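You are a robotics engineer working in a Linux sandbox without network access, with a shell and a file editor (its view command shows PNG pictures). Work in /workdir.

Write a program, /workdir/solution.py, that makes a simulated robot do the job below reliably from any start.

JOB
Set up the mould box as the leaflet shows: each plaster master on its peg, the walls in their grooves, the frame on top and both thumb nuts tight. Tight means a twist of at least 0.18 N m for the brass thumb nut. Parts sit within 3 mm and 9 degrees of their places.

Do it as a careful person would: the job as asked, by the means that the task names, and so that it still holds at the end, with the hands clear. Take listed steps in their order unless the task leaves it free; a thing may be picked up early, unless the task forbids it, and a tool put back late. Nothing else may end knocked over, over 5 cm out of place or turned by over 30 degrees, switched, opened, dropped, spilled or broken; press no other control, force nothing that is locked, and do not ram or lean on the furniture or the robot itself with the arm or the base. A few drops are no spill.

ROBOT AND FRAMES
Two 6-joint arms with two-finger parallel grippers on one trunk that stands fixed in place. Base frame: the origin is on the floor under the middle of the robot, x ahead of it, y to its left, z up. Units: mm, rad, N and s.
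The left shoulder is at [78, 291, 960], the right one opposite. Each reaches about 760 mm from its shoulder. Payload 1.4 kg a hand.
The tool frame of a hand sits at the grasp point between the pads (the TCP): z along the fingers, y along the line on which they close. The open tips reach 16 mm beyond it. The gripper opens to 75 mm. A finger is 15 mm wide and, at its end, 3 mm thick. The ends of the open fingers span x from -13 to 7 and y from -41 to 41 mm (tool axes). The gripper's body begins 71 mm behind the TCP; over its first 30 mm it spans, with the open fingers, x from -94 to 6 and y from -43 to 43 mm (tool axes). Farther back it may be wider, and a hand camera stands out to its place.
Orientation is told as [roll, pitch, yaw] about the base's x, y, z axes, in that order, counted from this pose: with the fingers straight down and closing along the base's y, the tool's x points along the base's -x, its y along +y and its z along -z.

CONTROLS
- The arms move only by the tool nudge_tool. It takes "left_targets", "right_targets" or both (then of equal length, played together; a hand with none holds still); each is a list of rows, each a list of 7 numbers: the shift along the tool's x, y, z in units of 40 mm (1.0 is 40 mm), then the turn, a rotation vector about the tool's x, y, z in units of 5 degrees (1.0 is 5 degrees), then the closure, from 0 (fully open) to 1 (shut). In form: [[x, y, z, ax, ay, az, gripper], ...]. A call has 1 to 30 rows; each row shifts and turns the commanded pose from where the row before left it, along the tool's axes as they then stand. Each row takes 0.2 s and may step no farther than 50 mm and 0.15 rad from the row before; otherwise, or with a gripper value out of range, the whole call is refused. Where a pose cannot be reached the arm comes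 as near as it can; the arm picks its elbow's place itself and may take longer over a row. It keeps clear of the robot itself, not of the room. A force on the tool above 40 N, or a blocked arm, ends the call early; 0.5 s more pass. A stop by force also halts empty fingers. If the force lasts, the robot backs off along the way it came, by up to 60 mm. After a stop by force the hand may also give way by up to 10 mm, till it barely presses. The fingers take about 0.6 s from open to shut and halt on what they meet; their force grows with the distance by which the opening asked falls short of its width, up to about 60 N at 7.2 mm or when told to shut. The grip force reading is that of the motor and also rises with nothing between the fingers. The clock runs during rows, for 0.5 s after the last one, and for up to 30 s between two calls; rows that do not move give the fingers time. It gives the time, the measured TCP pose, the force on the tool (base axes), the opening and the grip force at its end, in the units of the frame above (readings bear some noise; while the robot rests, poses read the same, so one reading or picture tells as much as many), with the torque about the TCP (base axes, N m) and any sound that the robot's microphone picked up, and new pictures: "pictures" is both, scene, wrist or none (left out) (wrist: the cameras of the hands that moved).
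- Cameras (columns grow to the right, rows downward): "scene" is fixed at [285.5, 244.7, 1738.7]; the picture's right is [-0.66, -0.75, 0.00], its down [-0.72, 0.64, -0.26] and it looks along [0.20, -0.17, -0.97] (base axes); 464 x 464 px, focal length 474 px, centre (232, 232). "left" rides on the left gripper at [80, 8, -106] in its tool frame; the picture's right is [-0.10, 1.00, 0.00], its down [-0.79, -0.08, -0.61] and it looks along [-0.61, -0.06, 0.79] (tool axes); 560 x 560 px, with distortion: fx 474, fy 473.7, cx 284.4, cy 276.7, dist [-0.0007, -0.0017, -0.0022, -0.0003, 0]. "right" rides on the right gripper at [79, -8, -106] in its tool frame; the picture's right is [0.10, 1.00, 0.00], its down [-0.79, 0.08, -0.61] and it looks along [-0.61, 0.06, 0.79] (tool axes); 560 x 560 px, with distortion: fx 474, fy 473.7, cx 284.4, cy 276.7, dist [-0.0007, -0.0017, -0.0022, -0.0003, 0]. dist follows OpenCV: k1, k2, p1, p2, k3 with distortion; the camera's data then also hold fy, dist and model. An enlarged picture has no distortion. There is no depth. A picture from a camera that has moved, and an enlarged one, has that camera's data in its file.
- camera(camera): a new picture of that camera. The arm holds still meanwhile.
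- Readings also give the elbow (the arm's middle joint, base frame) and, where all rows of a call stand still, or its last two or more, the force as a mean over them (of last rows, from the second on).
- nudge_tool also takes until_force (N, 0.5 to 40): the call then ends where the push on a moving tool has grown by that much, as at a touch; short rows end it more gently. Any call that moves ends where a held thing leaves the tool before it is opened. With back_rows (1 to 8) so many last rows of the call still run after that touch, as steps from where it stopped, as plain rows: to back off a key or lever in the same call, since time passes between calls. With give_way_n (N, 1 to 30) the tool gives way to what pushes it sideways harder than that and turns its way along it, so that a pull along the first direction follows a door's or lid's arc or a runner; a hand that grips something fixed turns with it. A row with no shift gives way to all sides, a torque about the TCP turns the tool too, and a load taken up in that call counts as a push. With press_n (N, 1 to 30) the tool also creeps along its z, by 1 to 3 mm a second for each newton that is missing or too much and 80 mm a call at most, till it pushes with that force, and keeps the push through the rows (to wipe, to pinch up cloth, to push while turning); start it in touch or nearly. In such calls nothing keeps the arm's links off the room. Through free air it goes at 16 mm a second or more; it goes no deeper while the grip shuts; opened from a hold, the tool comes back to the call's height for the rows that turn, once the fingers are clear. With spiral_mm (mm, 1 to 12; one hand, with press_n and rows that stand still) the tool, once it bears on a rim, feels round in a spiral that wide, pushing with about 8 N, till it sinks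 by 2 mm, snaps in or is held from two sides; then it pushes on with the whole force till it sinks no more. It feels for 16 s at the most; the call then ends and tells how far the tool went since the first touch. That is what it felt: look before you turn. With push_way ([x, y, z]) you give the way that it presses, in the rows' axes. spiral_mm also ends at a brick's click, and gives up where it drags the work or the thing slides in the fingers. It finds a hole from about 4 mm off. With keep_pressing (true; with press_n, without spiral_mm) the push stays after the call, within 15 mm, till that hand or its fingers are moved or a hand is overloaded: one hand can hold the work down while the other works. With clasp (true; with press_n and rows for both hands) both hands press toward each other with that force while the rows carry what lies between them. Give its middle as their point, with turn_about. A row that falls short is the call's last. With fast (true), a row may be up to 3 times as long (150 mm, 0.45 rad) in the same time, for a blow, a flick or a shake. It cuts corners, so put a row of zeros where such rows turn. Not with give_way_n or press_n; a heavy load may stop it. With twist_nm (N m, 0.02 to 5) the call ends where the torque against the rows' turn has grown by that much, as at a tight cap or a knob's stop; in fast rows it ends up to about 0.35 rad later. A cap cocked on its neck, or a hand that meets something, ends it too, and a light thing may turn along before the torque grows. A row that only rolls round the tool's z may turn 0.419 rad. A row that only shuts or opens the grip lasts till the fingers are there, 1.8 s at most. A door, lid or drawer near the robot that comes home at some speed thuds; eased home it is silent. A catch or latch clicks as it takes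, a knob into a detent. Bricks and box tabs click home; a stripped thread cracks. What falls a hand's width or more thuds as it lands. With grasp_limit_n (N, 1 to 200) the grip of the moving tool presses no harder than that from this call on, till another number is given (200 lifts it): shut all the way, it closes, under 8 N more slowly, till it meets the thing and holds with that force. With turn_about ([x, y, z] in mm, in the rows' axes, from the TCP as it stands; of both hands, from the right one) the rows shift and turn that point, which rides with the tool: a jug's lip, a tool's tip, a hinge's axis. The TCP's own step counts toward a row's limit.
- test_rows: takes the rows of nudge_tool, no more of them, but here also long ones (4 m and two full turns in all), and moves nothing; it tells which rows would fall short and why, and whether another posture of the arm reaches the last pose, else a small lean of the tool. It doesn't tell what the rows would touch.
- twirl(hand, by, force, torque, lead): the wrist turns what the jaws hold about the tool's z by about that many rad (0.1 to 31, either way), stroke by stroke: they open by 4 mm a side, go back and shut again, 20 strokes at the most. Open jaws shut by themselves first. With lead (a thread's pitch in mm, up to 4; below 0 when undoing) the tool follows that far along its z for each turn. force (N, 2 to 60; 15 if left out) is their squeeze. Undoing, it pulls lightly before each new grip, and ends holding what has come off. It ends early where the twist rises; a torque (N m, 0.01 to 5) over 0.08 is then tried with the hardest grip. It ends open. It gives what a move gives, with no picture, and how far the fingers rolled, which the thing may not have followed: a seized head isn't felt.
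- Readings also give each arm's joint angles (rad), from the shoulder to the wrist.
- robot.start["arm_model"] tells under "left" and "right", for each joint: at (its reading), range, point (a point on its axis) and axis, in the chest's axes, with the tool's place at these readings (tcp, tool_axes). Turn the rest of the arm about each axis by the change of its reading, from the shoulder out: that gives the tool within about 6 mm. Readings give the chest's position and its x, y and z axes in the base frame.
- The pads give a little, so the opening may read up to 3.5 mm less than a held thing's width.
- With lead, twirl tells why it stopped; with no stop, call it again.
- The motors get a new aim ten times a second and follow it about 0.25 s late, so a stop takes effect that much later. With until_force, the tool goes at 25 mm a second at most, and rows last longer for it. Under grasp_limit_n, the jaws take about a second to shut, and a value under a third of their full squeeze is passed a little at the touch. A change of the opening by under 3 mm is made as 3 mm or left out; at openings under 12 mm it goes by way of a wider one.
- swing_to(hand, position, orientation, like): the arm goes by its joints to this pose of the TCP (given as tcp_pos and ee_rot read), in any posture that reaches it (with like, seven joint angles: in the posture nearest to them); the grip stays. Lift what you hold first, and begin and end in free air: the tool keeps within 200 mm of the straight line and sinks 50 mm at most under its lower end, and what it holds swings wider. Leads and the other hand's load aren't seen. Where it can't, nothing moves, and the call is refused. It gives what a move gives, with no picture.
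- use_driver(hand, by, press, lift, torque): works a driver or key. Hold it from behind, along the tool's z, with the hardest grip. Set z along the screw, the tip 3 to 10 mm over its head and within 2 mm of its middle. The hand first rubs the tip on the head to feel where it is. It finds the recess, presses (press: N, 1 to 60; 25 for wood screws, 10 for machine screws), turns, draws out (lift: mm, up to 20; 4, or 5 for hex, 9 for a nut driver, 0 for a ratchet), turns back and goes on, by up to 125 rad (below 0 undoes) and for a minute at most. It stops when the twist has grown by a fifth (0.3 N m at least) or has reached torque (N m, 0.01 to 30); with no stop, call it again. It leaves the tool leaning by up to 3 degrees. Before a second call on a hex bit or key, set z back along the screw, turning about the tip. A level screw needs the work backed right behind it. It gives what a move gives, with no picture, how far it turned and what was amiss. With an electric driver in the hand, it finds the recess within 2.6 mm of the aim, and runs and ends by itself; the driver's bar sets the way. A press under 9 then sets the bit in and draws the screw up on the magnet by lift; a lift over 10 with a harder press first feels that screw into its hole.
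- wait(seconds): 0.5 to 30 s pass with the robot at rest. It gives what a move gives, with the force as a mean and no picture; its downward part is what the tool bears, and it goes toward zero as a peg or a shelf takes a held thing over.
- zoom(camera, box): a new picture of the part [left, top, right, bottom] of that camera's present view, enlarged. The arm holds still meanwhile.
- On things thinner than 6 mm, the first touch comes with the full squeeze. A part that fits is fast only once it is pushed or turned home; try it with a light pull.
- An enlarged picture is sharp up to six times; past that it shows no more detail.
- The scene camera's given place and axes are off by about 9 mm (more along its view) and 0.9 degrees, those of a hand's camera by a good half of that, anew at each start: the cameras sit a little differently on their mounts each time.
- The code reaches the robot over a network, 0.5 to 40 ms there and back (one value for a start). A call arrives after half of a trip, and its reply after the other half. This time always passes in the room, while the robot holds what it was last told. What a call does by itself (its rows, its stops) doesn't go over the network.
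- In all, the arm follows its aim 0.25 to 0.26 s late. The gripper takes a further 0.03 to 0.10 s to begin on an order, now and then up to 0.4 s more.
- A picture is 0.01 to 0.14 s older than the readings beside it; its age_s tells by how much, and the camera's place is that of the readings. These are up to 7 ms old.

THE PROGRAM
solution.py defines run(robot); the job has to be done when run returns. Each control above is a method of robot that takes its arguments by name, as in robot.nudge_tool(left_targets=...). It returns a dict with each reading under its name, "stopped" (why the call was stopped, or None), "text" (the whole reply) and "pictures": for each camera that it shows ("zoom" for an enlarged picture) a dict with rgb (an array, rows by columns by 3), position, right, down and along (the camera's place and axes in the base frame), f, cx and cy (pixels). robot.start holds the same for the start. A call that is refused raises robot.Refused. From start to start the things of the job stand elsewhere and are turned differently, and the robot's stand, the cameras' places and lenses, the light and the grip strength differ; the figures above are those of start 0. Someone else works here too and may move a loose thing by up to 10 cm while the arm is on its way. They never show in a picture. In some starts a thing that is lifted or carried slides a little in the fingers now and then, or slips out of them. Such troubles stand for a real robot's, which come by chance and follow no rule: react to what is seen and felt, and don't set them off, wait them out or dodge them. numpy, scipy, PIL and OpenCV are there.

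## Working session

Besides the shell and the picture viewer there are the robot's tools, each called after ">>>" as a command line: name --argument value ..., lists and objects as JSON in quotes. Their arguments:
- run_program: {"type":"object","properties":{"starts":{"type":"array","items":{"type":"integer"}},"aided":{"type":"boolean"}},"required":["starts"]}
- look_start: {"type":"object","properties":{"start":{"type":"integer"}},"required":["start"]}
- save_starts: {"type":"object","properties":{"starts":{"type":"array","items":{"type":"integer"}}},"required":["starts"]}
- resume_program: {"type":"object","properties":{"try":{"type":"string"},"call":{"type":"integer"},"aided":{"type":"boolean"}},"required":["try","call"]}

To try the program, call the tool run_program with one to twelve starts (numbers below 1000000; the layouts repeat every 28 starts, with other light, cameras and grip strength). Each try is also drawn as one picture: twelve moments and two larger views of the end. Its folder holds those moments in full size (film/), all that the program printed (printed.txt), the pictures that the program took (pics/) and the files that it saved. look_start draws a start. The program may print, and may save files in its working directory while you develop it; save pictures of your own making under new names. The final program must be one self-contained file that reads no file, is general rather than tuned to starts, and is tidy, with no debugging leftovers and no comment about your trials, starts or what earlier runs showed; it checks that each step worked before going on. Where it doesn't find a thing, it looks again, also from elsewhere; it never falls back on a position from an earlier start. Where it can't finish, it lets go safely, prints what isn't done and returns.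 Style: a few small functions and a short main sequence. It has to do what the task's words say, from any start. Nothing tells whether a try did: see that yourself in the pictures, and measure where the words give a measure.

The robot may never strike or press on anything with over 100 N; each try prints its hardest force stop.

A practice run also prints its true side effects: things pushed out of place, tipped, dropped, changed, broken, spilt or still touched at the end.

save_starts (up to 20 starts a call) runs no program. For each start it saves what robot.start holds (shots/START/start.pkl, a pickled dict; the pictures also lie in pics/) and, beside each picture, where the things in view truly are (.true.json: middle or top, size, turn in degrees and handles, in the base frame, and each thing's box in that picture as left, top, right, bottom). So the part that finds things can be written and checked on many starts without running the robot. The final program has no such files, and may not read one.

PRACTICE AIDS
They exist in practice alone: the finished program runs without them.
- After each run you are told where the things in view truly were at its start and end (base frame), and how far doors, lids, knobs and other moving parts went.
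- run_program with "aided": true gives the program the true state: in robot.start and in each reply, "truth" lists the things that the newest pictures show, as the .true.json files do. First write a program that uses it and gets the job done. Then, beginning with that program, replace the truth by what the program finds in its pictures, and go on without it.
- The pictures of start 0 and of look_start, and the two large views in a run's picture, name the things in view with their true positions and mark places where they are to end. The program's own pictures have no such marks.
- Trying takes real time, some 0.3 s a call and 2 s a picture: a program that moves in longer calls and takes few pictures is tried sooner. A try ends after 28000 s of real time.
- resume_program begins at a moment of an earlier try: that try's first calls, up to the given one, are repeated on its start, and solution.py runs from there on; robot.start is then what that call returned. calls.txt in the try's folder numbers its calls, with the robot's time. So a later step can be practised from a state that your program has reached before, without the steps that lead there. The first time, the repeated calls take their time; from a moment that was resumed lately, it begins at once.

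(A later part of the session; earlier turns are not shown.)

View /workdir/v/lay.png

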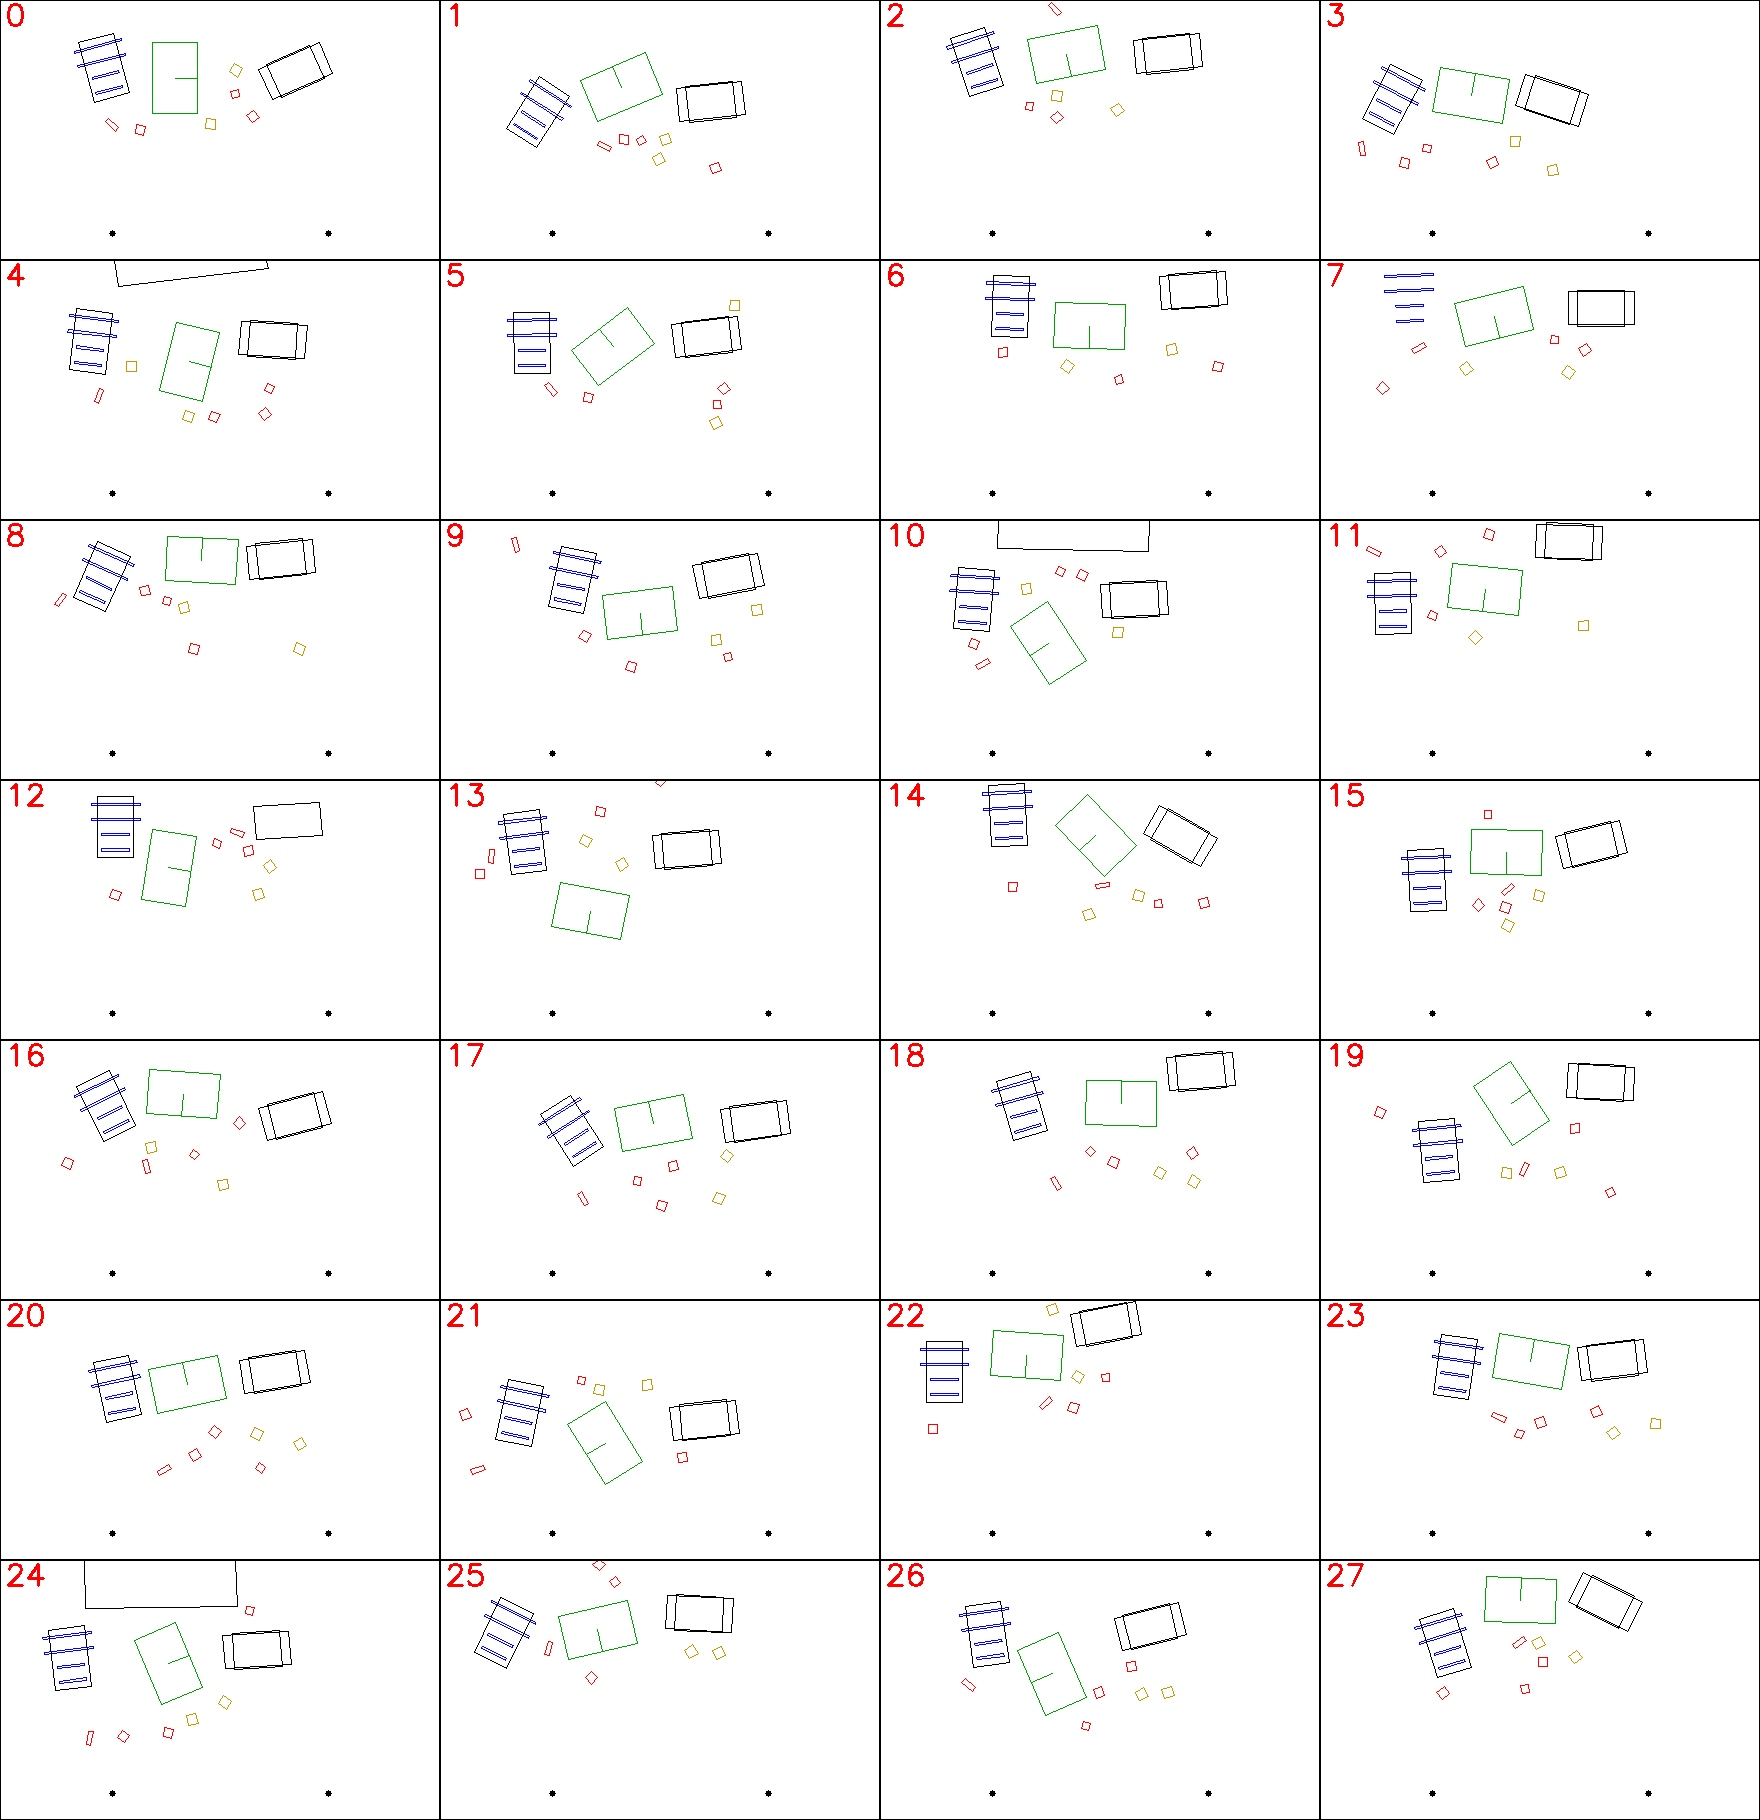

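```bash
cd /workdir; python3 - <<'E'
import json
for s in range(28):
    th={}
    for c in ('scene','left','right'):
        for t in json.load(open(f'shots/{s}/pics/000_{c}.true.json'))['things']:
            if 'size' in t: th[(t['name'],tuple(t['centre']))]=t
    print(s,' | '.join(f"{n.split()[0] if 'nut' not in n else 'nut'} {c[0]:.0f},{c[1]:.0f}" for (n,c),t in sorted(th.items()) if 'master' in n or 'nut' in n), [ (n,c,t['size'],t['yaw'],t['tilt']) for (n,c),t in th.items() if not any(k in n for k in ('master','nut','mould','frame','parts'))])
E
cat > solution.py <<'E'
import numpy as np, cv2
def run(robot):
    s=robot.start
    for t in s.get('truth',[]): print(t)
    im=s['pictures']['scene']['rgb']
    k=0
    for y in range(0,464,155):
        for x in range(0,464,155):
            if y>160: continue
            r=robot.zoom(camera='scene',box=[x,y,min(x+155,464),min(y+155,464)])
            p=r['pictures']['zoom']
            print({a:(b if a!='rgb' else b.shape) for a,b in p.items()})
    print(r['text'])
E
```

```text
0 nut 364,26 | nut 513,-44 | double 347,221 | floor 385,-92 | fluted 447,-43 | wall 362,300 []
1 nut 266,4 | nut 321,-15 | double 321,101 | floor 242,-154 | fluted 318,52 | wall 302,154 []
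2 nut 403,-48 | nut 442,120 | double 724,362 | floor 382,119 | fluted 413,196 | wall 683,126 []
3 nut 236,-36 | nut 315,69 | double 255,376 | floor 257,131 | fluted 296,314 | wall 295,494 []
4 nut 273,87 | nut 412,246 | double 272,16 | floor 281,-125 | fluted 351,-137 | wall 331,336 [('leaflet', (755.0, 86.0, 873.0), [420.0, 193.0, 265.0], -83.0, 0)]
5 nut 255,-155 | nut 582,-208 | double 326,199 | floor 351,-178 | fluted 307,-159 | wall 349,303 []
6 nut 413,91 | nut 460,-199 | double 451,269 | floor 412,-328 | fluted 376,-52 | wall 737,250 []
7 nut 396,-79 | nut 407,205 | double 352,437 | floor 459,-125 | fluted 487,-41 | wall 463,336 []
8 nut 350,-221 | nut 465,100 | double 351,72 | floor 512,208 | fluted 484,148 | wall 486,443 []
9 nut 375,-156 | nut 458,-269 | double 385,208 | floor 301,80 | fluted 328,-189 | wall 639,401 []
10 nut 396,-50 | nut 517,204 | double 364,350 | floor 555,49 | fluted 566,110 | wall 309,325 [('leaflet', (721.0, 73.0, 873.0), [420.0, 193.0, 265.0], -91.0, 0)]
11 nut 381,179 | nut 415,-121 | double 621,277 | floor 668,141 | fluted 443,298 | wall 621,461 []
12 nut 391,-107 | nut 468,-139 | double 389,290 | floor 511,-79 | fluted 532,8 | wall 562,-48 []
13 nut 474,105 | nut 539,206 | double 448,499 | floor 620,165 | fluted 704,-1 | wall 497,468 []
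14 nut 335,31 | nut 387,-108 | double 411,242 | floor 367,-289 | fluted 364,-162 | wall 415,-8 []
15 nut 304,90 | nut 387,3 | double 361,171 | floor 354,96 | fluted 613,145 | wall 404,90 []
16 nut 306,-9 | nut 410,191 | double 366,423 | floor 477,-54 | fluted 390,71 | wall 357,204 []
17 nut 268,-163 | nut 386,-186 | double 358,-37 | floor 248,-5 | fluted 317,62 | wall 267,214 []
18 nut 315,-261 | nut 338,-166 | double 369,-38 | floor 394,-257 | fluted 399,26 | wall 311,122 []
19 nut 339,93 | nut 340,-56 | double 506,444 | floor 462,-97 | fluted 284,-195 | wall 349,44 []
20 nut 308,-222 | nut 337,-103 | double 278,70 | floor 342,13 | fluted 242,-113 | wall 237,155 []
21 nut 459,169 | nut 472,35 | double 390,541 | floor 272,-63 | fluted 485,218 | wall 237,506 []
22 nut 495,61 | nut 682,132 | double 350,464 | floor 409,74 | fluted 492,-16 | wall 422,150 []
23 nut 339,-205 | nut 364,-322 | double 368,-1 | floor 398,-156 | fluted 336,57 | wall 383,114 []
24 nut 265,77 | nut 313,-14 | double 218,268 | floor 228,144 | fluted 567,-83 | wall 213,362 [('leaflet', (673.0, 164.0, 873.0), [420.0, 193.0, 265.0], -89.0, 0)]
25 nut 449,-164 | nut 454,-87 | double 381,190 | floor 696,169 | fluted 648,125 | wall 462,309 []
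26 nut 335,-116 | nut 340,-189 | double 340,3 | floor 413,-88 | fluted 248,39 | wall 361,365 []
27 nut 439,-99 | nut 477,4 | double 339,269 | floor 425,-9 | fluted 350,41 | wall 479,57 []
```

>>> run_program --starts '[0,2,7]' --aided true

```text
start 0: the program ran to its end; ended at 0 s after 6 calls; force stops 0; side effects: none; picture: runs/004_start0/film.png
truly, at the start (base frame, mm): grooved mould plate middle [491.0, 125.0, 776.0], turned 0.0 degrees; wall block master middle [362.0, 300.0, 749.0], turned -133.0 degrees; double step master middle [347.0, 221.0, 751.0], turned -102.0 degrees; fluted column master middle [447.0, -43.0, 752.0], turned -168.0 degrees; floor square master middle [385.0, -92.0, 746.0], turned -52.0 degrees; long mould wall middle [581.0, 339.0, 767.0], turned -75.0 degrees; short mould wall middle [500.0, 318.0, 767.0], turned -75.0 degrees; long mould wall middle [540.0, 328.0, 767.0], turned -75.0 degrees; short mould wall middle [459.0, 307.0, 767.0], turned -75.0 degrees; clamping frame middle [510.0, -210.0, 757.0], turned -66.0 degrees; brass thumb nut middle [364.0, 26.0, 747.0], turned -3.0 degrees; brass thumb nut middle [513.0, -44.0, 747.0], turned 148.0 degrees; slotted parts holder middle [520.0, 323.0, 749.0], turned -75.0 degrees; ribbed parts rest middle [510.0, -210.0, 747.0], turned -66.0 degrees
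truly, at the end (base frame, mm): grooved mould plate middle [491.0, 125.0, 776.0], turned 0.0 degrees; wall block master middle [362.0, 300.0, 749.0], turned -133.0 degrees; double step master middle [347.0, 221.0, 751.0], turned -102.0 degrees; fluted column master middle [447.0, -43.0, 752.0], turned -168.0 degrees; floor square master middle [385.0, -92.0, 746.0], turned -52.0 degrees; long mould wall middle [581.0, 339.0, 767.0], turned -75.0 degrees; short mould wall middle [500.0, 318.0, 767.0], turned -75.0 degrees; long mould wall middle [540.0, 328.0, 767.0], turned -75.0 degrees; short mould wall middle [459.0, 307.0, 767.0], turned -75.0 degrees; clamping frame middle [510.0, -210.0, 757.0], turned -66.0 degrees; brass thumb nut middle [364.0, 26.0, 747.0], turned -3.0 degrees; brass thumb nut middle [513.0, -44.0, 747.0], turned 148.0 degrees; slotted parts holder middle [520.0, 323.0, 749.0], turned -75.0 degrees; ribbed parts rest middle [510.0, -210.0, 747.0], turned -66.0 degrees
': 0, 'foot_top_z': [745.0, 789.0]}
{'name': 'short mould wall', 'centre': [459.0, 307.0, 767.0], 'size': [76.0, 6.0, 44.0], 'yaw': -75.0, 'tilt': 0, 'foot_top_z': [745.0, 789.0]}
{'name': 'clamping frame', 'centre': [510.0, -210.0, 757.0], 'size': [184.0, 92.0, 6.0], 'yaw': -66.0, 'tilt': 0, 'foot_top_z': [754.0, 760.0]}
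{'name': 'brass thumb nut', 'centre': [364.0, 26.0, 747.0], 'size': [27.0, 27.0, 15.0], 'yaw': -3.0, 'tilt': 0, 'foot_top_z': [740.0, 755.0]}
{'name': 'brass thumb nut', 'centre': [513.0, -44.0, 747.0], 'size': [27.0, 27.0, 15.0], 'yaw': 148.0, 'tilt': 0, 'foot_top_z': [740.0, 755.0]}
{'name': 'slotted parts holder', 'centre': [520.0, 323.0, 749.0], 'size': [100.0, 170.0, 19.0], 'yaw': -75.0, 'tilt': 0, 'foot_top_z': [740.0, 759.0]}
{'name': 'ribbed parts rest', 'centre': [510.0, -210.0, 747.0], 'size': [132.0, 100.0, 14.0], 'yaw': -66.0, 'tilt': 0, 'foot_top_z': [740.0, 754.0]}
{'position': array([ 285.5,  244.7, 1738.7]), 'right': array([-0.6611, -0.7503,  0.    ]), 'down': array([-0.7245,  0.6384, -0.26  ]), 'along': array([ 0.1951, -0.1719, -0.9656]), 'f': 1418.5, 'cx': 694.5, 'cy': 694.5, 'age_s': 0.096, 'rgb': (464, 464, 3)}
{'position': array([ 285.5,  244.7, 1738.7]), 'right': array([-0.6611, -0.7503,  0.    ]), 'down': array([-0.7245,  0.6384, -0.26  ]), 'along': array([ 0.1951, -0.1719, -0.9656]), 'f': 1418.5, 'cx': 230.5, 'cy': 694.5, 'age_s': 0.059, 'rgb': (464, 464, 3)}
{'position': array([ 285.5,  244.7, 1738.7]), 'right': array([-0.6611, -0.7503,  0.    ]), 'down': array([-0.7245,  0.6384, -0.26  ]), 'along': array([ 0.1951, -0.1719, -0.9656]), 'f': 1418.5, 'cx': -230.5, 'cy': 694.5, 'age_s': 0.099, 'rgb': (464, 464, 3)}
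{'position': array([ 285.5,  244.7, 1738.7]), 'right': array([-0.6611, -0.7503,  0.    ]), 'down': array([-0.7245,  0.6384, -0.26  ]), 'along': array([ 0.1951, -0.1719, -0.9656]), 'f': 1418.5, 'cx': 694.5, 'cy': 230.5, 'age_s': 0.062, 'rgb': (464, 464, 3)}
{'position': array([ 285.5,  244.7, 1738.7]), 'right': array([-0.6611, -0.7503,  0.    ]), 'down': array([-0.7245,  0.6384, -0.26  ]), 'along': array([ 0.1951, -0.1719, -0.9656]), 'f': 1418.5, 'cx': 230.5, 'cy': 230.5, 'age_s': 0.035, 'rgb': (464, 464, 3)}
{'position': array([ 285.5,  244.7, 1738.7]), 'right': array([-0.6611, -0.7503,  0.    ]), 'down': array([-0.7245,  0.6384, -0.26  ]), 'along': array([ 0.1951, -0.1719, -0.9656]), 'f': 1418.5, 'cx': -230.5, 'cy': 230.5, 'age_s': 0.065, 'rgb': (464, 464, 3)}
2.99 times; it has an f, cx and cy of its own

start 2: the program ran to its end; ended at 0 s after 6 calls; force stops 0; side effects: none; picture: runs/004_start2/film.png
truly, at the start (base frame, mm): grooved mould plate middle [557.0, 92.0, 776.0], turned -79.0 degrees; wall block master middle [683.0, 126.0, 749.0], turned 45.0 degrees; double step master middle [724.0, 362.0, 751.0], turned -51.0 degrees; fluted column master middle [413.0, 196.0, 752.0], turned 174.0 degrees; floor square master middle [382.0, 119.0, 746.0], turned 131.0 degrees; long mould wall middle [596.0, 360.0, 767.0], turned -72.0 degrees; short mould wall middle [517.0, 334.0, 767.0], turned -72.0 degrees; long mould wall middle [556.0, 347.0, 767.0], turned -72.0 degrees; short mould wall middle [477.0, 321.0, 767.0], turned -72.0 degrees; clamping frame middle [559.0, -189.0, 757.0], turned -84.0 degrees; brass thumb nut middle [403.0, -48.0, 747.0], turned 37.0 degrees; brass thumb nut middle [442.0, 120.0, 747.0],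 turned 175.0 degrees; ribbed parts rest middle [559.0, -189.0, 747.0], turned -84.0 degrees; door middle [-100.0, 672.0, 999.0], turned to 0.0 degrees (shut 0.0, open 100.0); slotted parts holder middle [537.0, 341.0, 749.0], turned -72.0 degrees
truly, at the end (base frame, mm): grooved mould plate middle [557.0, 92.0, 776.0], turned -79.0 degrees; wall block master middle [683.0, 126.0, 749.0], turned 45.0 degrees; double step master middle [724.0, 362.0, 751.0], turned -51.0 degrees; fluted column master middle [413.0, 196.0, 752.0], turned 174.0 degrees; floor square master middle [382.0, 119.0, 746.0], turned 131.0 degrees; long mould wall middle [596.0, 360.0, 767.0], turned -72.0 degrees; short mould wall middle [517.0, 334.0, 767.0], turned -72.0 degrees; long mould wall middle [556.0, 347.0, 767.0], turned -72.0 degrees; short mould wall middle [477.0, 321.0, 767.0], turned -72.0 degrees; clamping frame middle [559.0, -189.0, 757.0], turned -84.0 degrees; brass thumb nut middle [403.0, -48.0, 747.0], turned 37.0 degrees; brass thumb nut middle [442.0, 120.0, 747.0], turned 175.0 degrees; ribbed parts rest middle [559.0, -189.0, 747.0], turned -84.0 degrees; door middle [-100.0, 672.0, 999.0], turned to 0.0 degrees (shut 0.0, open 100.0); slotted parts holder middle [537.0, 341.0, 749.0], turned -72.0 degrees
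truly, parts that move: door turns from 0 (shut) to 100 (open) degrees: 0 at the start, 0 to 0 on the way, 0 at the end
, 'centre': [559.0, -189.0, 757.0], 'size': [184.0, 92.0, 6.0], 'yaw': -84.0, 'tilt': 0, 'foot_top_z': [754.0, 760.0]}
{'name': 'brass thumb nut', 'centre': [403.0, -48.0, 747.0], 'size': [27.0, 27.0, 15.0], 'yaw': 37.0, 'tilt': 0, 'foot_top_z': [740.0, 755.0]}
{'name': 'brass thumb nut', 'centre': [442.0, 120.0, 747.0], 'size': [27.0, 27.0, 15.0], 'yaw': 175.0, 'tilt': 0, 'foot_top_z': [740.0, 755.0]}
{'name': 'ribbed parts rest', 'centre': [559.0, -189.0, 747.0], 'size': [132.0, 100.0, 14.0], 'yaw': -84.0, 'tilt': 0, 'foot_top_z': [740.0, 754.0]}
{'name': 'door', 'centre': [-100.0, 672.0, 999.0], 'handles': [[172.0, 592.0, 978.0]], 'moves': 'turns', 'axis': [0.0, 0.0, -1.0], 'pivot': [-492.0, 648.0, 1000.0], 'now': 0.0, 'shut_open': [0.0, 100.0]}
{'name': 'slotted parts holder', 'centre': [537.0, 341.0, 749.0], 'size': [100.0, 170.0, 19.0], 'yaw': -72.0, 'tilt': 0, 'foot_top_z': [740.0, 759.0]}
{'position': array([ 264.2,  228.8, 1789.2]), 'right': array([-0.4342, -0.9008,  0.    ]), 'down': array([-0.8679,  0.4183, -0.2679]), 'along': array([ 0.2413, -0.1163, -0.9635]), 'f': 1515.2, 'cx': 694.5, 'cy': 694.5, 'age_s': 0.031, 'rgb': (464, 464, 3)}
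{'position': array([ 264.2,  228.8, 1789.2]), 'right': array([-0.4342, -0.9008,  0.    ]), 'down': array([-0.8679,  0.4183, -0.2679]), 'along': array([ 0.2413, -0.1163, -0.9635]), 'f': 1515.2, 'cx': 230.5, 'cy': 694.5, 'age_s': 0.038, 'rgb': (464, 464, 3)}
{'position': array([ 264.2,  228.8, 1789.2]), 'right': array([-0.4342, -0.9008,  0.    ]), 'down': array([-0.8679,  0.4183, -0.2679]), 'along': array([ 0.2413, -0.1163, -0.9635]), 'f': 1515.2, 'cx': -230.5, 'cy': 694.5, 'age_s': 0.022, 'rgb': (464, 464, 3)}
{'position': array([ 264.2,  228.8, 1789.2]), 'right': array([-0.4342, -0.9008,  0.    ]), 'down': array([-0.8679,  0.4183, -0.2679]), 'along': array([ 0.2413, -0.1163, -0.9635]), 'f': 1515.2, 'cx': 694.5, 'cy': 230.5, 'age_s': 0.039, 'rgb': (464, 464, 3)}
{'position': array([ 264.2,  228.8, 1789.2]), 'right': array([-0.4342, -0.9008,  0.    ]), 'down': array([-0.8679,  0.4183, -0.2679]), 'along': array([ 0.2413, -0.1163, -0.9635]), 'f': 1515.2, 'cx': 230.5, 'cy': 230.5, 'age_s': 0.045, 'rgb': (464, 464, 3)}
{'position': array([ 264.2,  228.8, 1789.2]), 'right': array([-0.4342, -0.9008,  0.    ]), 'down': array([-0.8679,  0.4183, -0.2679]), 'along': array([ 0.2413, -0.1163, -0.9635]), 'f': 1515.2, 'cx': -230.5, 'cy': 230.5, 'age_s': 0.042, 'rgb': (464, 464, 3)}
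2.99 times; it has an f, cx and cy of its own

start 7: the program ran to its end; ended at 0 s after 6 calls; force stops 0; side effects: none; picture: runs/004_start7/film.png
truly, at the start (base frame, mm): grooved mould plate middle [552.0, 127.0, 776.0], turned -76.0 degrees; wall block master middle [463.0, 336.0, 749.0], turned 120.0 degrees; double step master middle [352.0, 437.0, 751.0], turned 45.0 degrees; fluted column master middle [487.0, -41.0, 752.0], turned -2.0 degrees; floor square master middle [459.0, -125.0, 746.0], turned -55.0 degrees; long mould wall middle [665.0, 364.0, 767.0], turned -88.0 degrees; short mould wall middle [581.0, 362.0, 767.0], turned -88.0 degrees; long mould wall middle [623.0, 363.0, 767.0], turned -88.0 degrees; short mould wall middle [539.0, 361.0, 767.0], turned -88.0 degrees; clamping frame middle [574.0, -170.0, 757.0], turned -90.0 degrees; brass thumb nut middle [396.0, -79.0, 747.0], turned 57.0 degrees; brass thumb nut middle [407.0, 205.0, 747.0], turned -50.0 degrees; ribbed parts rest middle [574.0, -170.0, 747.0], turned -90.0 degrees; door middle [-100.0, 722.0, 999.0], turned to 0.0 degrees (shut 0.0, open 100.0)
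truly, at the end (base frame, mm): grooved mould plate middle [552.0, 127.0, 776.0], turned -76.0 degrees; wall block master middle [463.0, 336.0, 749.0], turned 120.0 degrees; double step master middle [352.0, 437.0, 751.0], turned 45.0 degrees; fluted column master middle [487.0, -41.0, 752.0], turned -2.0 degrees; floor square master middle [459.0, -125.0, 746.0], turned -55.0 degrees; long mould wall middle [665.0, 364.0, 767.0], turned -88.0 degrees; short mould wall middle [581.0, 362.0, 767.0], turned -88.0 degrees; long mould wall middle [623.0, 363.0, 767.0], turned -88.0 degrees; short mould wall middle [539.0, 361.0, 767.0], turned -88.0 degrees; clamping frame middle [574.0, -170.0, 757.0], turned -90.0 degrees; brass thumb nut middle [396.0, -79.0, 747.0], turned 57.0 degrees; brass thumb nut middle [407.0, 205.0, 747.0], turned -50.0 degrees; ribbed parts rest middle [574.0, -170.0, 747.0], turned -90.0 degrees; door middle [-100.0, 722.0, 999.0], turned to 0.0 degrees (shut 0.0, open 100.0)
truly, parts that move: door turns from 0 (shut) to 100 (open) degrees: 0 at the start, 0 to 0 on the way, 0 at the end
uld wall', 'centre': [539.0, 361.0, 767.0], 'size': [76.0, 6.0, 44.0], 'yaw': -88.0, 'tilt': 0, 'foot_top_z': [745.0, 789.0]}
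{'name': 'clamping frame', 'centre': [574.0, -170.0, 757.0], 'size': [184.0, 92.0, 6.0], 'yaw': -90.0, 'tilt': 0, 'foot_top_z': [754.0, 760.0]}
{'name': 'brass thumb nut', 'centre': [396.0, -79.0, 747.0], 'size': [27.0, 27.0, 15.0], 'yaw': 57.0, 'tilt': 0, 'foot_top_z': [740.0, 755.0]}
{'name': 'brass thumb nut', 'centre': [407.0, 205.0, 747.0], 'size': [27.0, 27.0, 15.0], 'yaw': -50.0, 'tilt': 0, 'foot_top_z': [740.0, 755.0]}
{'name': 'ribbed parts rest', 'centre': [574.0, -170.0, 747.0], 'size': [132.0, 100.0, 14.0], 'yaw': -90.0, 'tilt': 0, 'foot_top_z': [740.0, 754.0]}
{'name': 'door', 'centre': [-100.0, 722.0, 999.0], 'handles': [[172.0, 642.0, 978.0]], 'moves': 'turns', 'axis': [0.0, 0.0, -1.0], 'pivot': [-492.0, 698.0, 1000.0], 'now': 0.0, 'shut_open': [0.0, 100.0]}
{'position': array([ 159.6,  274.9, 1745.5]), 'right': array([-0.4218, -0.9067,  0.    ]), 'down': array([-0.8421,  0.3918, -0.3706]), 'along': array([ 0.336 , -0.1563, -0.9288]), 'f': 1624.9, 'cx': 694.5, 'cy': 694.5, 'age_s': 0.032, 'rgb': (464, 464, 3)}
{'position': array([ 159.6,  274.9, 1745.5]), 'right': array([-0.4218, -0.9067,  0.    ]), 'down': array([-0.8421,  0.3918, -0.3706]), 'along': array([ 0.336 , -0.1563, -0.9288]), 'f': 1624.9, 'cx': 230.5, 'cy': 694.5, 'age_s': 0.038, 'rgb': (464, 464, 3)}
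{'position': array([ 159.6,  274.9, 1745.5]), 'right': array([-0.4218, -0.9067,  0.    ]), 'down': array([-0.8421,  0.3918, -0.3706]), 'along': array([ 0.336 , -0.1563, -0.9288]), 'f': 1624.9, 'cx': -230.5, 'cy': 694.5, 'age_s': 0.045, 'rgb': (464, 464, 3)}
{'position': array([ 159.6,  274.9, 1745.5]), 'right': array([-0.4218, -0.9067,  0.    ]), 'down': array([-0.8421,  0.3918, -0.3706]), 'along': array([ 0.336 , -0.1563, -0.9288]), 'f': 1624.9, 'cx': 694.5, 'cy': 230.5, 'age_s': 0.019, 'rgb': (464, 464, 3)}
{'position': array([ 159.6,  274.9, 1745.5]), 'right': array([-0.4218, -0.9067,  0.    ]), 'down': array([-0.8421,  0.3918, -0.3706]), 'along': array([ 0.336 , -0.1563, -0.9288]), 'f': 1624.9, 'cx': 230.5, 'cy': 230.5, 'age_s': 0.025, 'rgb': (464, 464, 3)}
{'position': array([ 159.6,  274.9, 1745.5]), 'right': array([-0.4218, -0.9067,  0.    ]), 'down': array([-0.8421,  0.3918, -0.3706]), 'along': array([ 0.336 , -0.1563, -0.9288]), 'f': 1624.9, 'cx': -230.5, 'cy': 230.5, 'age_s': 0.032, 'rgb': (464, 464, 3)}
2.99 times; it has an f, cx and cy of its own
```

```bash
cd /workdir; ls runs/004_start0 runs/004_start0/pics; python3 - <<'E'
import cv2,numpy as np,glob
for s in (0,2,7):
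    f=sorted(glob.glob(f'runs/004_start{s}/pics/*zoom*.png'))
    ims=[cv2.imread(x) for x in f]
    cv2.imwrite(f'v/leaf{s}.png',np.vstack([np.hstack(ims[:3]),np.hstack(ims[3:])])[:620,150:1000])
cv2.imwrite('v/leaf.png',np.hstack([cv2.imread(f'v/leaf{s}.png') for s in (0,2)]))
E
```

```text
runs/004_start0:
calls.txt
film
film.png
pics
printed.txt
solution.py

runs/004_start0/pics:
000_left.json
000_left.png
000_right.json
000_right.png
000_scene.json
000_scene.png
001_zoom.json
001_zoom.png
002_zoom.json
002_zoom.png
003_zoom.json
003_zoom.png
004_zoom.json
004_zoom.png
005_zoom.json
005_zoom.png
006_zoom.json
006_zoom.png
```

View /workdir/v/leaf.png

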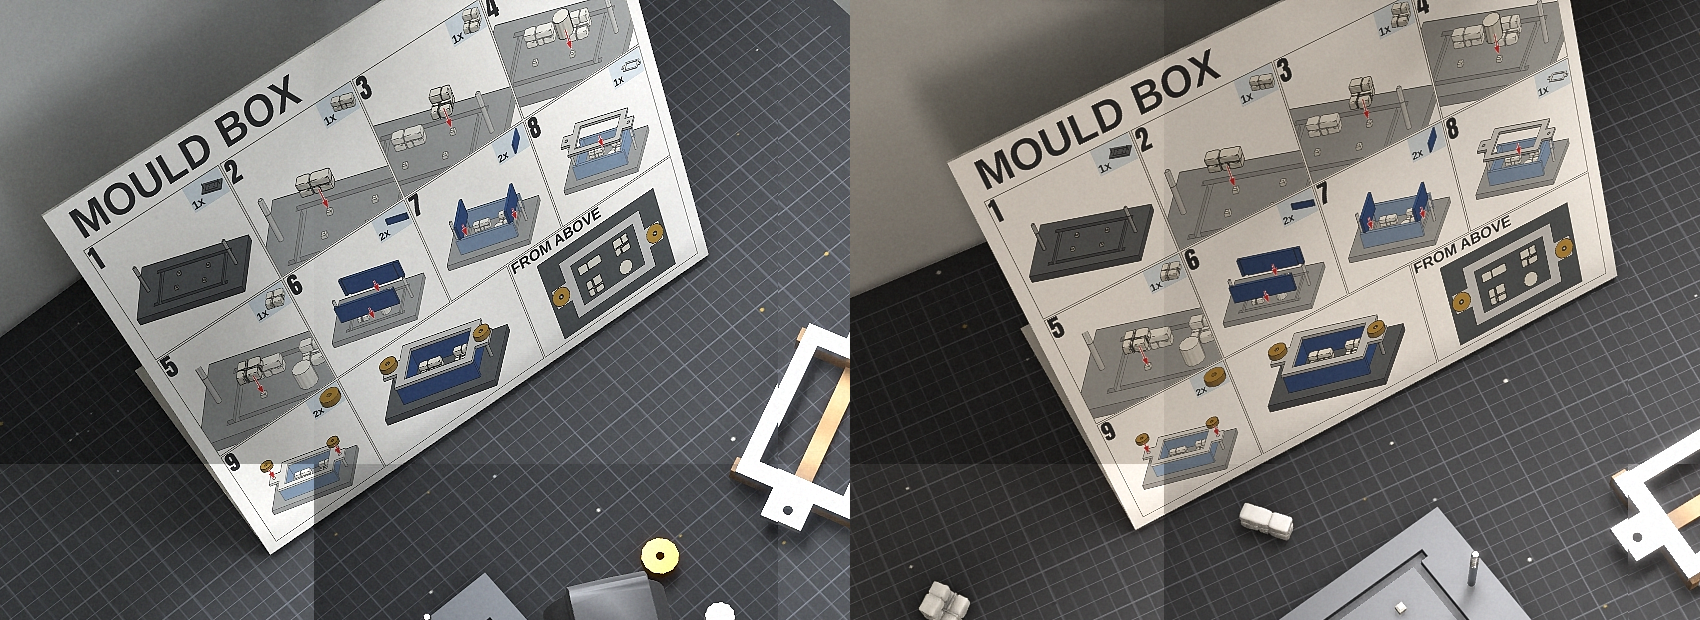

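```bash
cd /workdir; cat > dev/base0.py <<'E'
import numpy as np, cv2, pickle, time
from scipy.spatial.transform import Rotation as Rot
R0=np.diag([-1.,1,-1])
LOG=open('log.txt','w')
def log(*a):
    print(*a,file=LOG,flush=True)
np.set_printoptions(precision=3,suppress=True,linewidth=200)
def rpy(r,p,y): return Rot.from_euler('xyz',[r,p,y]).as_matrix()@R0
class Arm:
    def __init__(s,robot,h):
        s.robot=robot;s.h=h;s.g=0.;s.take(robot.start);s.cp=s.p.copy();s.cR=s.R.copy();s.n=0
    def take(s,r):
        s.r=r;h=s.h
        s.p=np.array(r[h+'_tcp_pos']);s.R=rpy(*r[h+'_ee_rot']);s.q=np.array(r[h+'_joint angles']);s.F=np.array(r[h+'_force']);s.w=r[h+'_width']
    def rows(s,p,R,step=30,rstep=0.12):
        d=p-s.cp;rv=Rot.from_matrix(s.cR.T@R).as_rotvec()
        n=max(1,int(np.ceil(max(np.linalg.norm(d)/step,np.linalg.norm(rv)/rstep))))
        out=[]
        for i in range(n):
            out.append([*(s.cR.T@d/n/40),*(np.degrees(rv)/n/5),s.g])
            s.cR=s.cR@Rot.from_rotvec(rv/n).as_matrix()
        s.cp=np.array(p,float)
        return [[float(v) for v in o] for o in out]
    def send(s,rows,**kw):
        for i in range(0,len(rows),30):
            r=s.robot.nudge_tool(**{s.h+'_targets':rows[i:i+30]},**kw);s.take(r)
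        log(s.h,'t',r['t'],'cmd',s.cp,'err',s.p-s.cp,'rot',np.degrees(Rot.from_matrix(s.R@s.cR.T).as_rotvec()).round(1),'F',s.F,'T',r[s.h+'_torque'],'w',s.w,r[s.h+'_grasp_force'],'q',s.q,r['stopped'],'|',[l for l in r['text'].split('\n') if not l.startswith(('left_','right_','t:','chest'))])
        return r
    def go(s,p,R=None,step=30,**kw):
        return s.send(s.rows(np.array(p,float),s.cR if R is None else R,step),**kw)
    def grip(s,g,n=3,**kw):
        s.g=g
        return s.send([[0,0,0,0,0,0,g]]*n,**kw)
    def snap(s,name,box=None):
        r=s.robot.camera(camera=s.h) if box is None else s.robot.zoom(camera=s.h,box=box)
        pic=list(r['pictures'].values())[0]
        pickle.dump(dict(pic=pic,p=s.p,R=s.R,q=s.q,w=s.w,truth=r.get('truth')),open(f'{name}.pkl','wb'))
        cv2.imwrite(f'{name}.png',pic['rgb'][:,:,::-1])
        return pic
def truth(r,name): return [t for t in r['truth'] if name in t['name']]
E
cat > dev/e1.py <<'E'
def run(robot):
    L=Arm(robot,'left');Rr=Arm(robot,'right')
    for b in ([205,62,282,139],[160,85,237,162],[105,30,182,107],[150,5,227,82],[195,0,272,77],[95,85,172,162]):
        robot.zoom(camera='scene',box=b)
    Rr.go([250,-350,1000],rpy(0,0,0))
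    L.go([400,125,900],rpy(0,np.radians(30),0))
    L.snap('a1')
    L.snap('a1z',[140,140,420,420])
    L.go([440,125,850],rpy(0,np.radians(10),0))
    L.snap('a2')
    L.snap('a2z',[140,140,420,420])
    L.go([400,125,900],rpy(0,0,0))
    for g in (0.33,0.66,0.9,1):
        L.grip(g);L.snap(f'g{int(g*100)}')
    L.grip(0)
    L.go([450,200,900],rpy(0,0,np.radians(-90)))
    L.go([470,125,850],rpy(0,0,np.radians(-90)))
    L.snap('a3')
    L.snap('a3z',[140,140,420,420])
    L.go([450,200,900])
    L.go([450,200,900],rpy(0,0,np.radians(70)))
    L.go([480,125,850])
    L.snap('a4')
    L.snap('a4z',[140,140,420,420])
    for x in (520,560,600,640):
        r=robot.test_rows(left_targets=[[*(L.cR.T@np.array([x-480,175,-30])/40),0,0,0,0]])
        log(x,r['text'])
E
cat dev/base0.py dev/e1.py > solution.py
```

```text
(no output)
```

>>> run_program --starts '[0]' --aided true

```text
start 0: the program ran to its end; ended at 27 s after 36 calls; force stops 0; side effects: none; picture: runs/005_start0/film.png
truly, at the start (base frame, mm): grooved mould plate middle [491.0, 125.0, 776.0], turned 0.0 degrees; wall block master middle [362.0, 300.0, 749.0], turned -133.0 degrees; double step master middle [347.0, 221.0, 751.0], turned -102.0 degrees; fluted column master middle [447.0, -43.0, 752.0], turned -168.0 degrees; floor square master middle [385.0, -92.0, 746.0], turned -52.0 degrees; long mould wall middle [581.0, 339.0, 767.0], turned -75.0 degrees; short mould wall middle [500.0, 318.0, 767.0], turned -75.0 degrees; long mould wall middle [540.0, 328.0, 767.0], turned -75.0 degrees; short mould wall middle [459.0, 307.0, 767.0], turned -75.0 degrees; clamping frame middle [510.0, -210.0, 757.0], turned -66.0 degrees; brass thumb nut middle [364.0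, 26.0, 747.0], turned -3.0 degrees; brass thumb nut middle [513.0, -44.0, 747.0], turned 148.0 degrees; slotted parts holder middle [520.0, 323.0, 749.0], turned -75.0 degrees; ribbed parts rest middle [510.0, -210.0, 747.0], turned -66.0 degrees
truly, at the end (base frame, mm): grooved mould plate middle [491.0, 125.0, 776.0], turned 0.0 degrees; wall block master middle [362.0, 300.0, 749.0], turned -133.0 degrees; double step master middle [347.0, 221.0, 751.0], turned -102.0 degrees; fluted column master middle [447.0, -43.0, 752.0], turned -168.0 degrees; floor square master middle [385.0, -92.0, 746.0], turned -52.0 degrees; long mould wall middle [581.0, 339.0, 767.0], turned -75.0 degrees; short mould wall middle [500.0, 318.0, 767.0], turned -75.0 degrees; long mould wall middle [540.0, 328.0, 767.0], turned -75.0 degrees; short mould wall middle [459.0, 307.0, 767.0], turned -75.0 degrees; clamping frame middle [510.0, -210.0, 757.0], turned -66.0 degrees; brass thumb nut middle [364.0, 26.0, 747.0], turned -3.0 degrees; brass thumb nut middle [513.0, -44.0, 747.0], turned 148.0 degrees; slotted parts holder middle [520.0, 323.0, 749.0], turned -75.0 degrees; ribbed parts rest middle [510.0, -210.0, 747.0], turned -66.0 degrees; leaflet middle [790.0, -42.0, 873.0], turned -94.0 degrees
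```

```bash
cd /workdir; ls runs/005_start0; cat runs/005_start0/log.txt | cut -c1-420; cat > dev/m.py <<'E'
import sys,cv2,numpy as np
# m.py out cols files...
out,cols=sys.argv[1],int(sys.argv[2]);ims=[cv2.imread(f) for f in sys.argv[3:]]
H=max(i.shape[0] for i in ims);W=max(i.shape[1] for i in ims)
ims=[cv2.copyMakeBorder(i,0,H-i.shape[0],0,W-i.shape[1],0) for i in ims]
while len(ims)%cols: ims.append(np.zeros_like(ims[0]))
cv2.imwrite(out,np.vstack([np.hstack(ims[i:i+cols]) for i in range(0,len(ims),cols)]))
E
python3 dev/m.py v/a.png 3 runs/005_start0/pics/00[1-6]_zoom.png
```

```text
a1.pkl
a1.png
a1z.pkl
a1z.png
a2.pkl
a2.png
a2z.pkl
a2z.png
a3.pkl
a3.png
a3z.pkl
a3z.png
a4.pkl
a4.png
a4z.pkl
a4z.png
calls.txt
film
film.png
g100.pkl
g100.png
g33.pkl
g33.png
g66.pkl
g66.png
g90.pkl
g90.png
log.txt
pics
printed.txt
solution.py
right t 2.6 cmd [ 250. -350. 1000.] err [-1.8  0.7  3.6] rot [ 0.   0.4 -1.8] F [-0.3 -0.1  0.4] T [0.08, -0.01, -0.1] w 74.9 0.1 q [-0.215 -0.12   0.     1.847  1.424  1.571 -0.183] None | ["right joints allow a turn about the tool's z of: [2.443, -1.92]"]
left t 3.8 cmd [400. 125. 900.] err [-40.1   7.8  23.6] rot [  0.3 -15.1   0.2] F [-7.6  2.6 -2.7] T [0.11, -0.08, 0.04] w 74.9 0.0 q [0.41  0.682 0.    1.208 1.492 1.471 0.403] None | ['left hand out of reach, approached as far as the arm can: row 3 (row 3: joint 4 at its end (1 is at the shoulder); short by 3.0 mm and 0.017 rad)', "left joints allow a turn about the tool's z of: [2.443, -1.571]"]
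left t 5.0 cmd [440. 125. 850.] err [-42.1   7.5  31.2] rot [-0.2 -9.6 -0.5] F [ 8.4 -2.4 -0.7] T [-0.04, 0.05, -0.05] w 74.9 0.0 q [0.412 0.613 0.    1.415 1.117 1.566 0.403] None | ["left joints allow a turn about the tool's z of: [2.618, -1.571]"]
left t 6.3 cmd [400. 125. 900.] err [-44.2   8.2  25.7] rot [ -0.6 -11.3  -0.7] F [ 6.1 -2.5  2.2] T [-0.05, 0.1, -0.1] w 74.9 0.0 q [0.494 0.255 0.    1.737 0.97  1.653 0.475] None | ["left joints allow a turn about the tool's z of: [2.618, -1.571]"]
left t 7.6 cmd [400. 125. 900.] err [-42.7   8.7  23.9] rot [ -0.4 -11.9  -0.3] F [ 6.4 -2.3  1.5] T [-0.05, 0.11, -0.1] w 49.9 0.1 q [0.494 0.255 0.    1.744 0.956 1.662 0.48 ] None | ["left joints allow a turn about the tool's z of: [2.618, -1.571]"]
left t 9.0 cmd [400. 125. 900.] err [-42.7   8.7  23.7] rot [ -0.4 -11.8  -0.3] F [ 2.6 -0.7 -0.4] T [-0.02, -0.01, -0.08] w 25.0 0.0 q [0.494 0.255 0.    1.744 0.956 1.662 0.48 ] None | ["left joints allow a turn about the tool's z of: [2.618, -1.571]"]
left t 10.4 cmd [400. 125. 900.] err [-42.8   8.7  23.8] rot [ -0.4 -11.8  -0.3] F [ 2.3  0.1 -0.1] T [-0.04, 0.05, -0.09] w 8.0 0.0 q [0.494 0.255 0.    1.745 0.956 1.662 0.482] None | ["left joints allow a turn about the tool's z of: [2.618, -1.571]"]
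left t 11.8 cmd [400. 125. 900.] err [-42.8   8.7  23.8] rot [ -0.4 -11.8  -0.3] F [ 2.4 -0.9 -0.3] T [-0.01, 0.04, -0.08] w 0.0 46.7 q [0.494 0.255 0.    1.745 0.956 1.662 0.482] None | ["left joints allow a turn about the tool's z of: [2.618, -1.571]"]
left t 13.6 cmd [400. 125. 900.] err [-42.9   8.6  23.8] rot [ -0.4 -11.9  -0.3] F [ 3.3 -0.2  0.4] T [-0.07, 0.05, -0.08] w 74.9 0.2 q [0.496 0.255 0.    1.745 0.956 1.662 0.482] None | ["left joints allow a turn about the tool's z of: [2.618, -1.571]"]
left t 17.1 cmd [450. 200. 900.] err [-44.9   7.7  34. ] rot [  0.3 -11.9   1. ] F [ 5.5 -5.   2.2] T [0.08, 0.02, 0.08] w 74.9 0.0 q [ 0.415  0.227  0.     1.777  0.951  1.662 -1.145] None | ["left joints allow a turn about the tool's z of: [0.873, -3.316]"]
left t 18.4 cmd [470. 125. 850.] err [-40.3  10.8  44.3] rot [ -0.7 -11.8  -0.9] F [-6.5  4.9 -1.9] T [-0.03, 0.1, -0.09] w 74.9 0.0 q [ 0.552  0.457  0.     1.62   0.881  1.667 -1.044] None | ["left joints allow a turn about the tool's z of: [0.873, -3.142]"]
left t 19.8 cmd [450. 200. 900.] err [-39.1   6.7  37.7] rot [ -0.  -13.6   0.9] F [ 5.1 -3.8  1.1] T [-0.03, -0.1, 0.07] w 74.9 0.0 q [ 0.415  0.22   0.     1.775  0.93   1.667 -1.15 ] None | ["left joints allow a turn about the tool's z of: [0.873, -3.316]"]
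left t 25.2 cmd [450. 200. 900.] err [-45.6   8.6  33.6] rot [  0.6 -11.8  -2.3] F [ 7.4 -2.6  0.6] T [0.11, 0.04, -0.02] w 74.9 0.1 q [0.157 0.183 0.    1.817 0.939 1.609 1.337] None | ["left joints allow a turn about the tool's z of: [3.665, -0.524]"]
left t 26.5 cmd [480. 125. 850.] err [-43.6  11.7  47.4] rot [ -0.7 -11.9  -0.8] F [-7.2  3.6 -1.5] T [-0.05, 0.07, -0.1] w 74.9 0.1 q [0.323 0.387 0.    1.702 0.852 1.623 1.525] None | ["left joints allow a turn about the tool's z of: [3.665, -0.349]"]
520 every row is in reach
560 every row is in reach
600 every row is in reach
640 left hand would fall short: row 1 (row 1: the arm can't take that pose from this posture; short by 13.0 mm and 0.0 rad; no clear posture reaches the last pose from here; it does with the tool turned by [-0.087, -0.244, -0.017] rad about the base axes)
```

View /workdir/v/a.png

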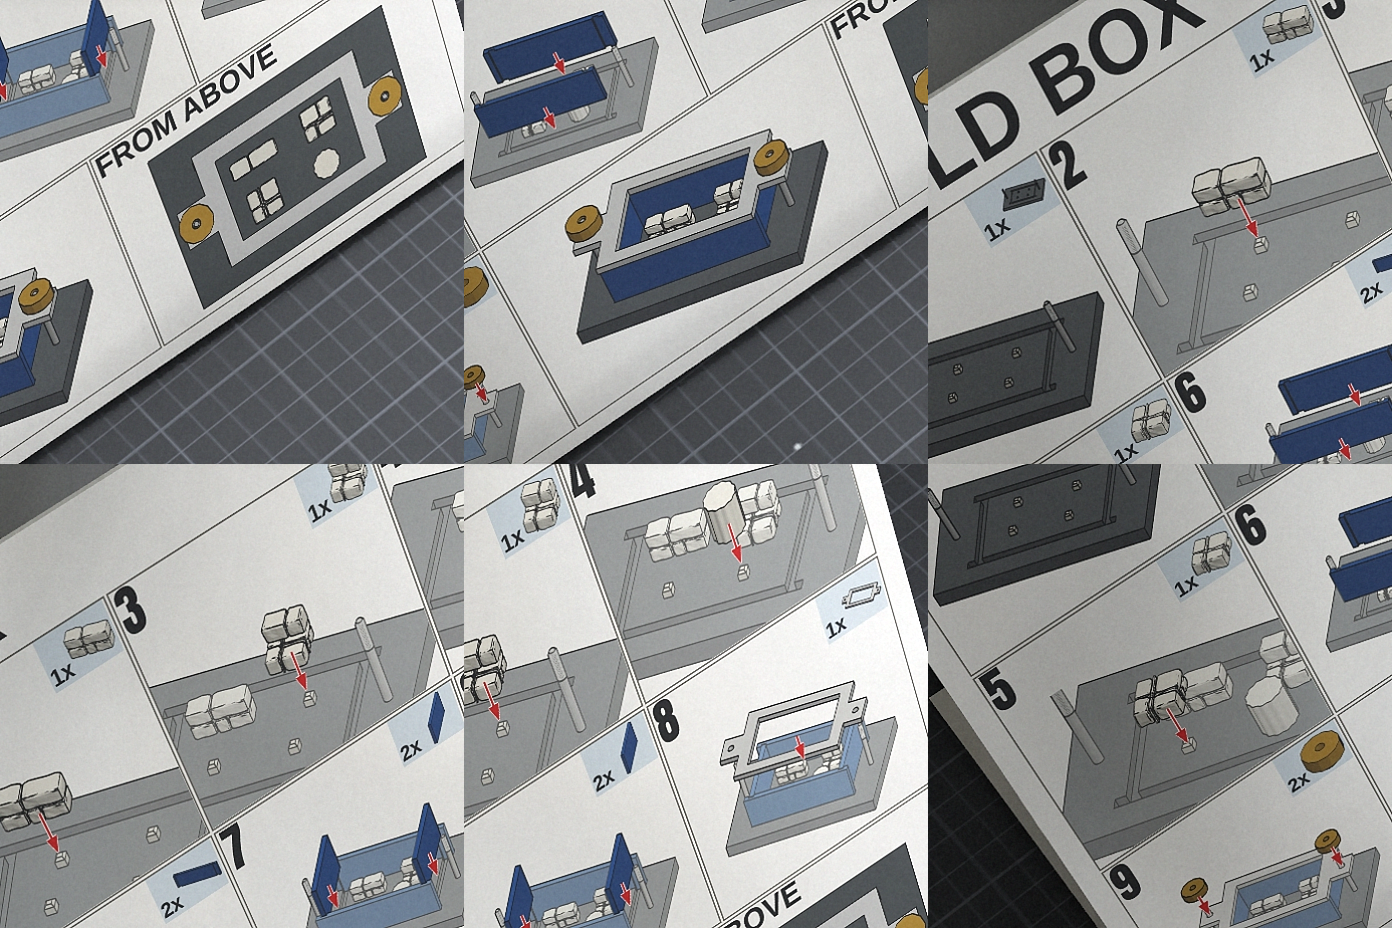

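```bash
cd /workdir; R=runs/005_start0; python3 dev/m.py v/a.png 3 $R/a1.png $R/a1z.png $R/a3.png $R/a4.png $R/g66.png $R/g100.png
```

```text
(no output)
```

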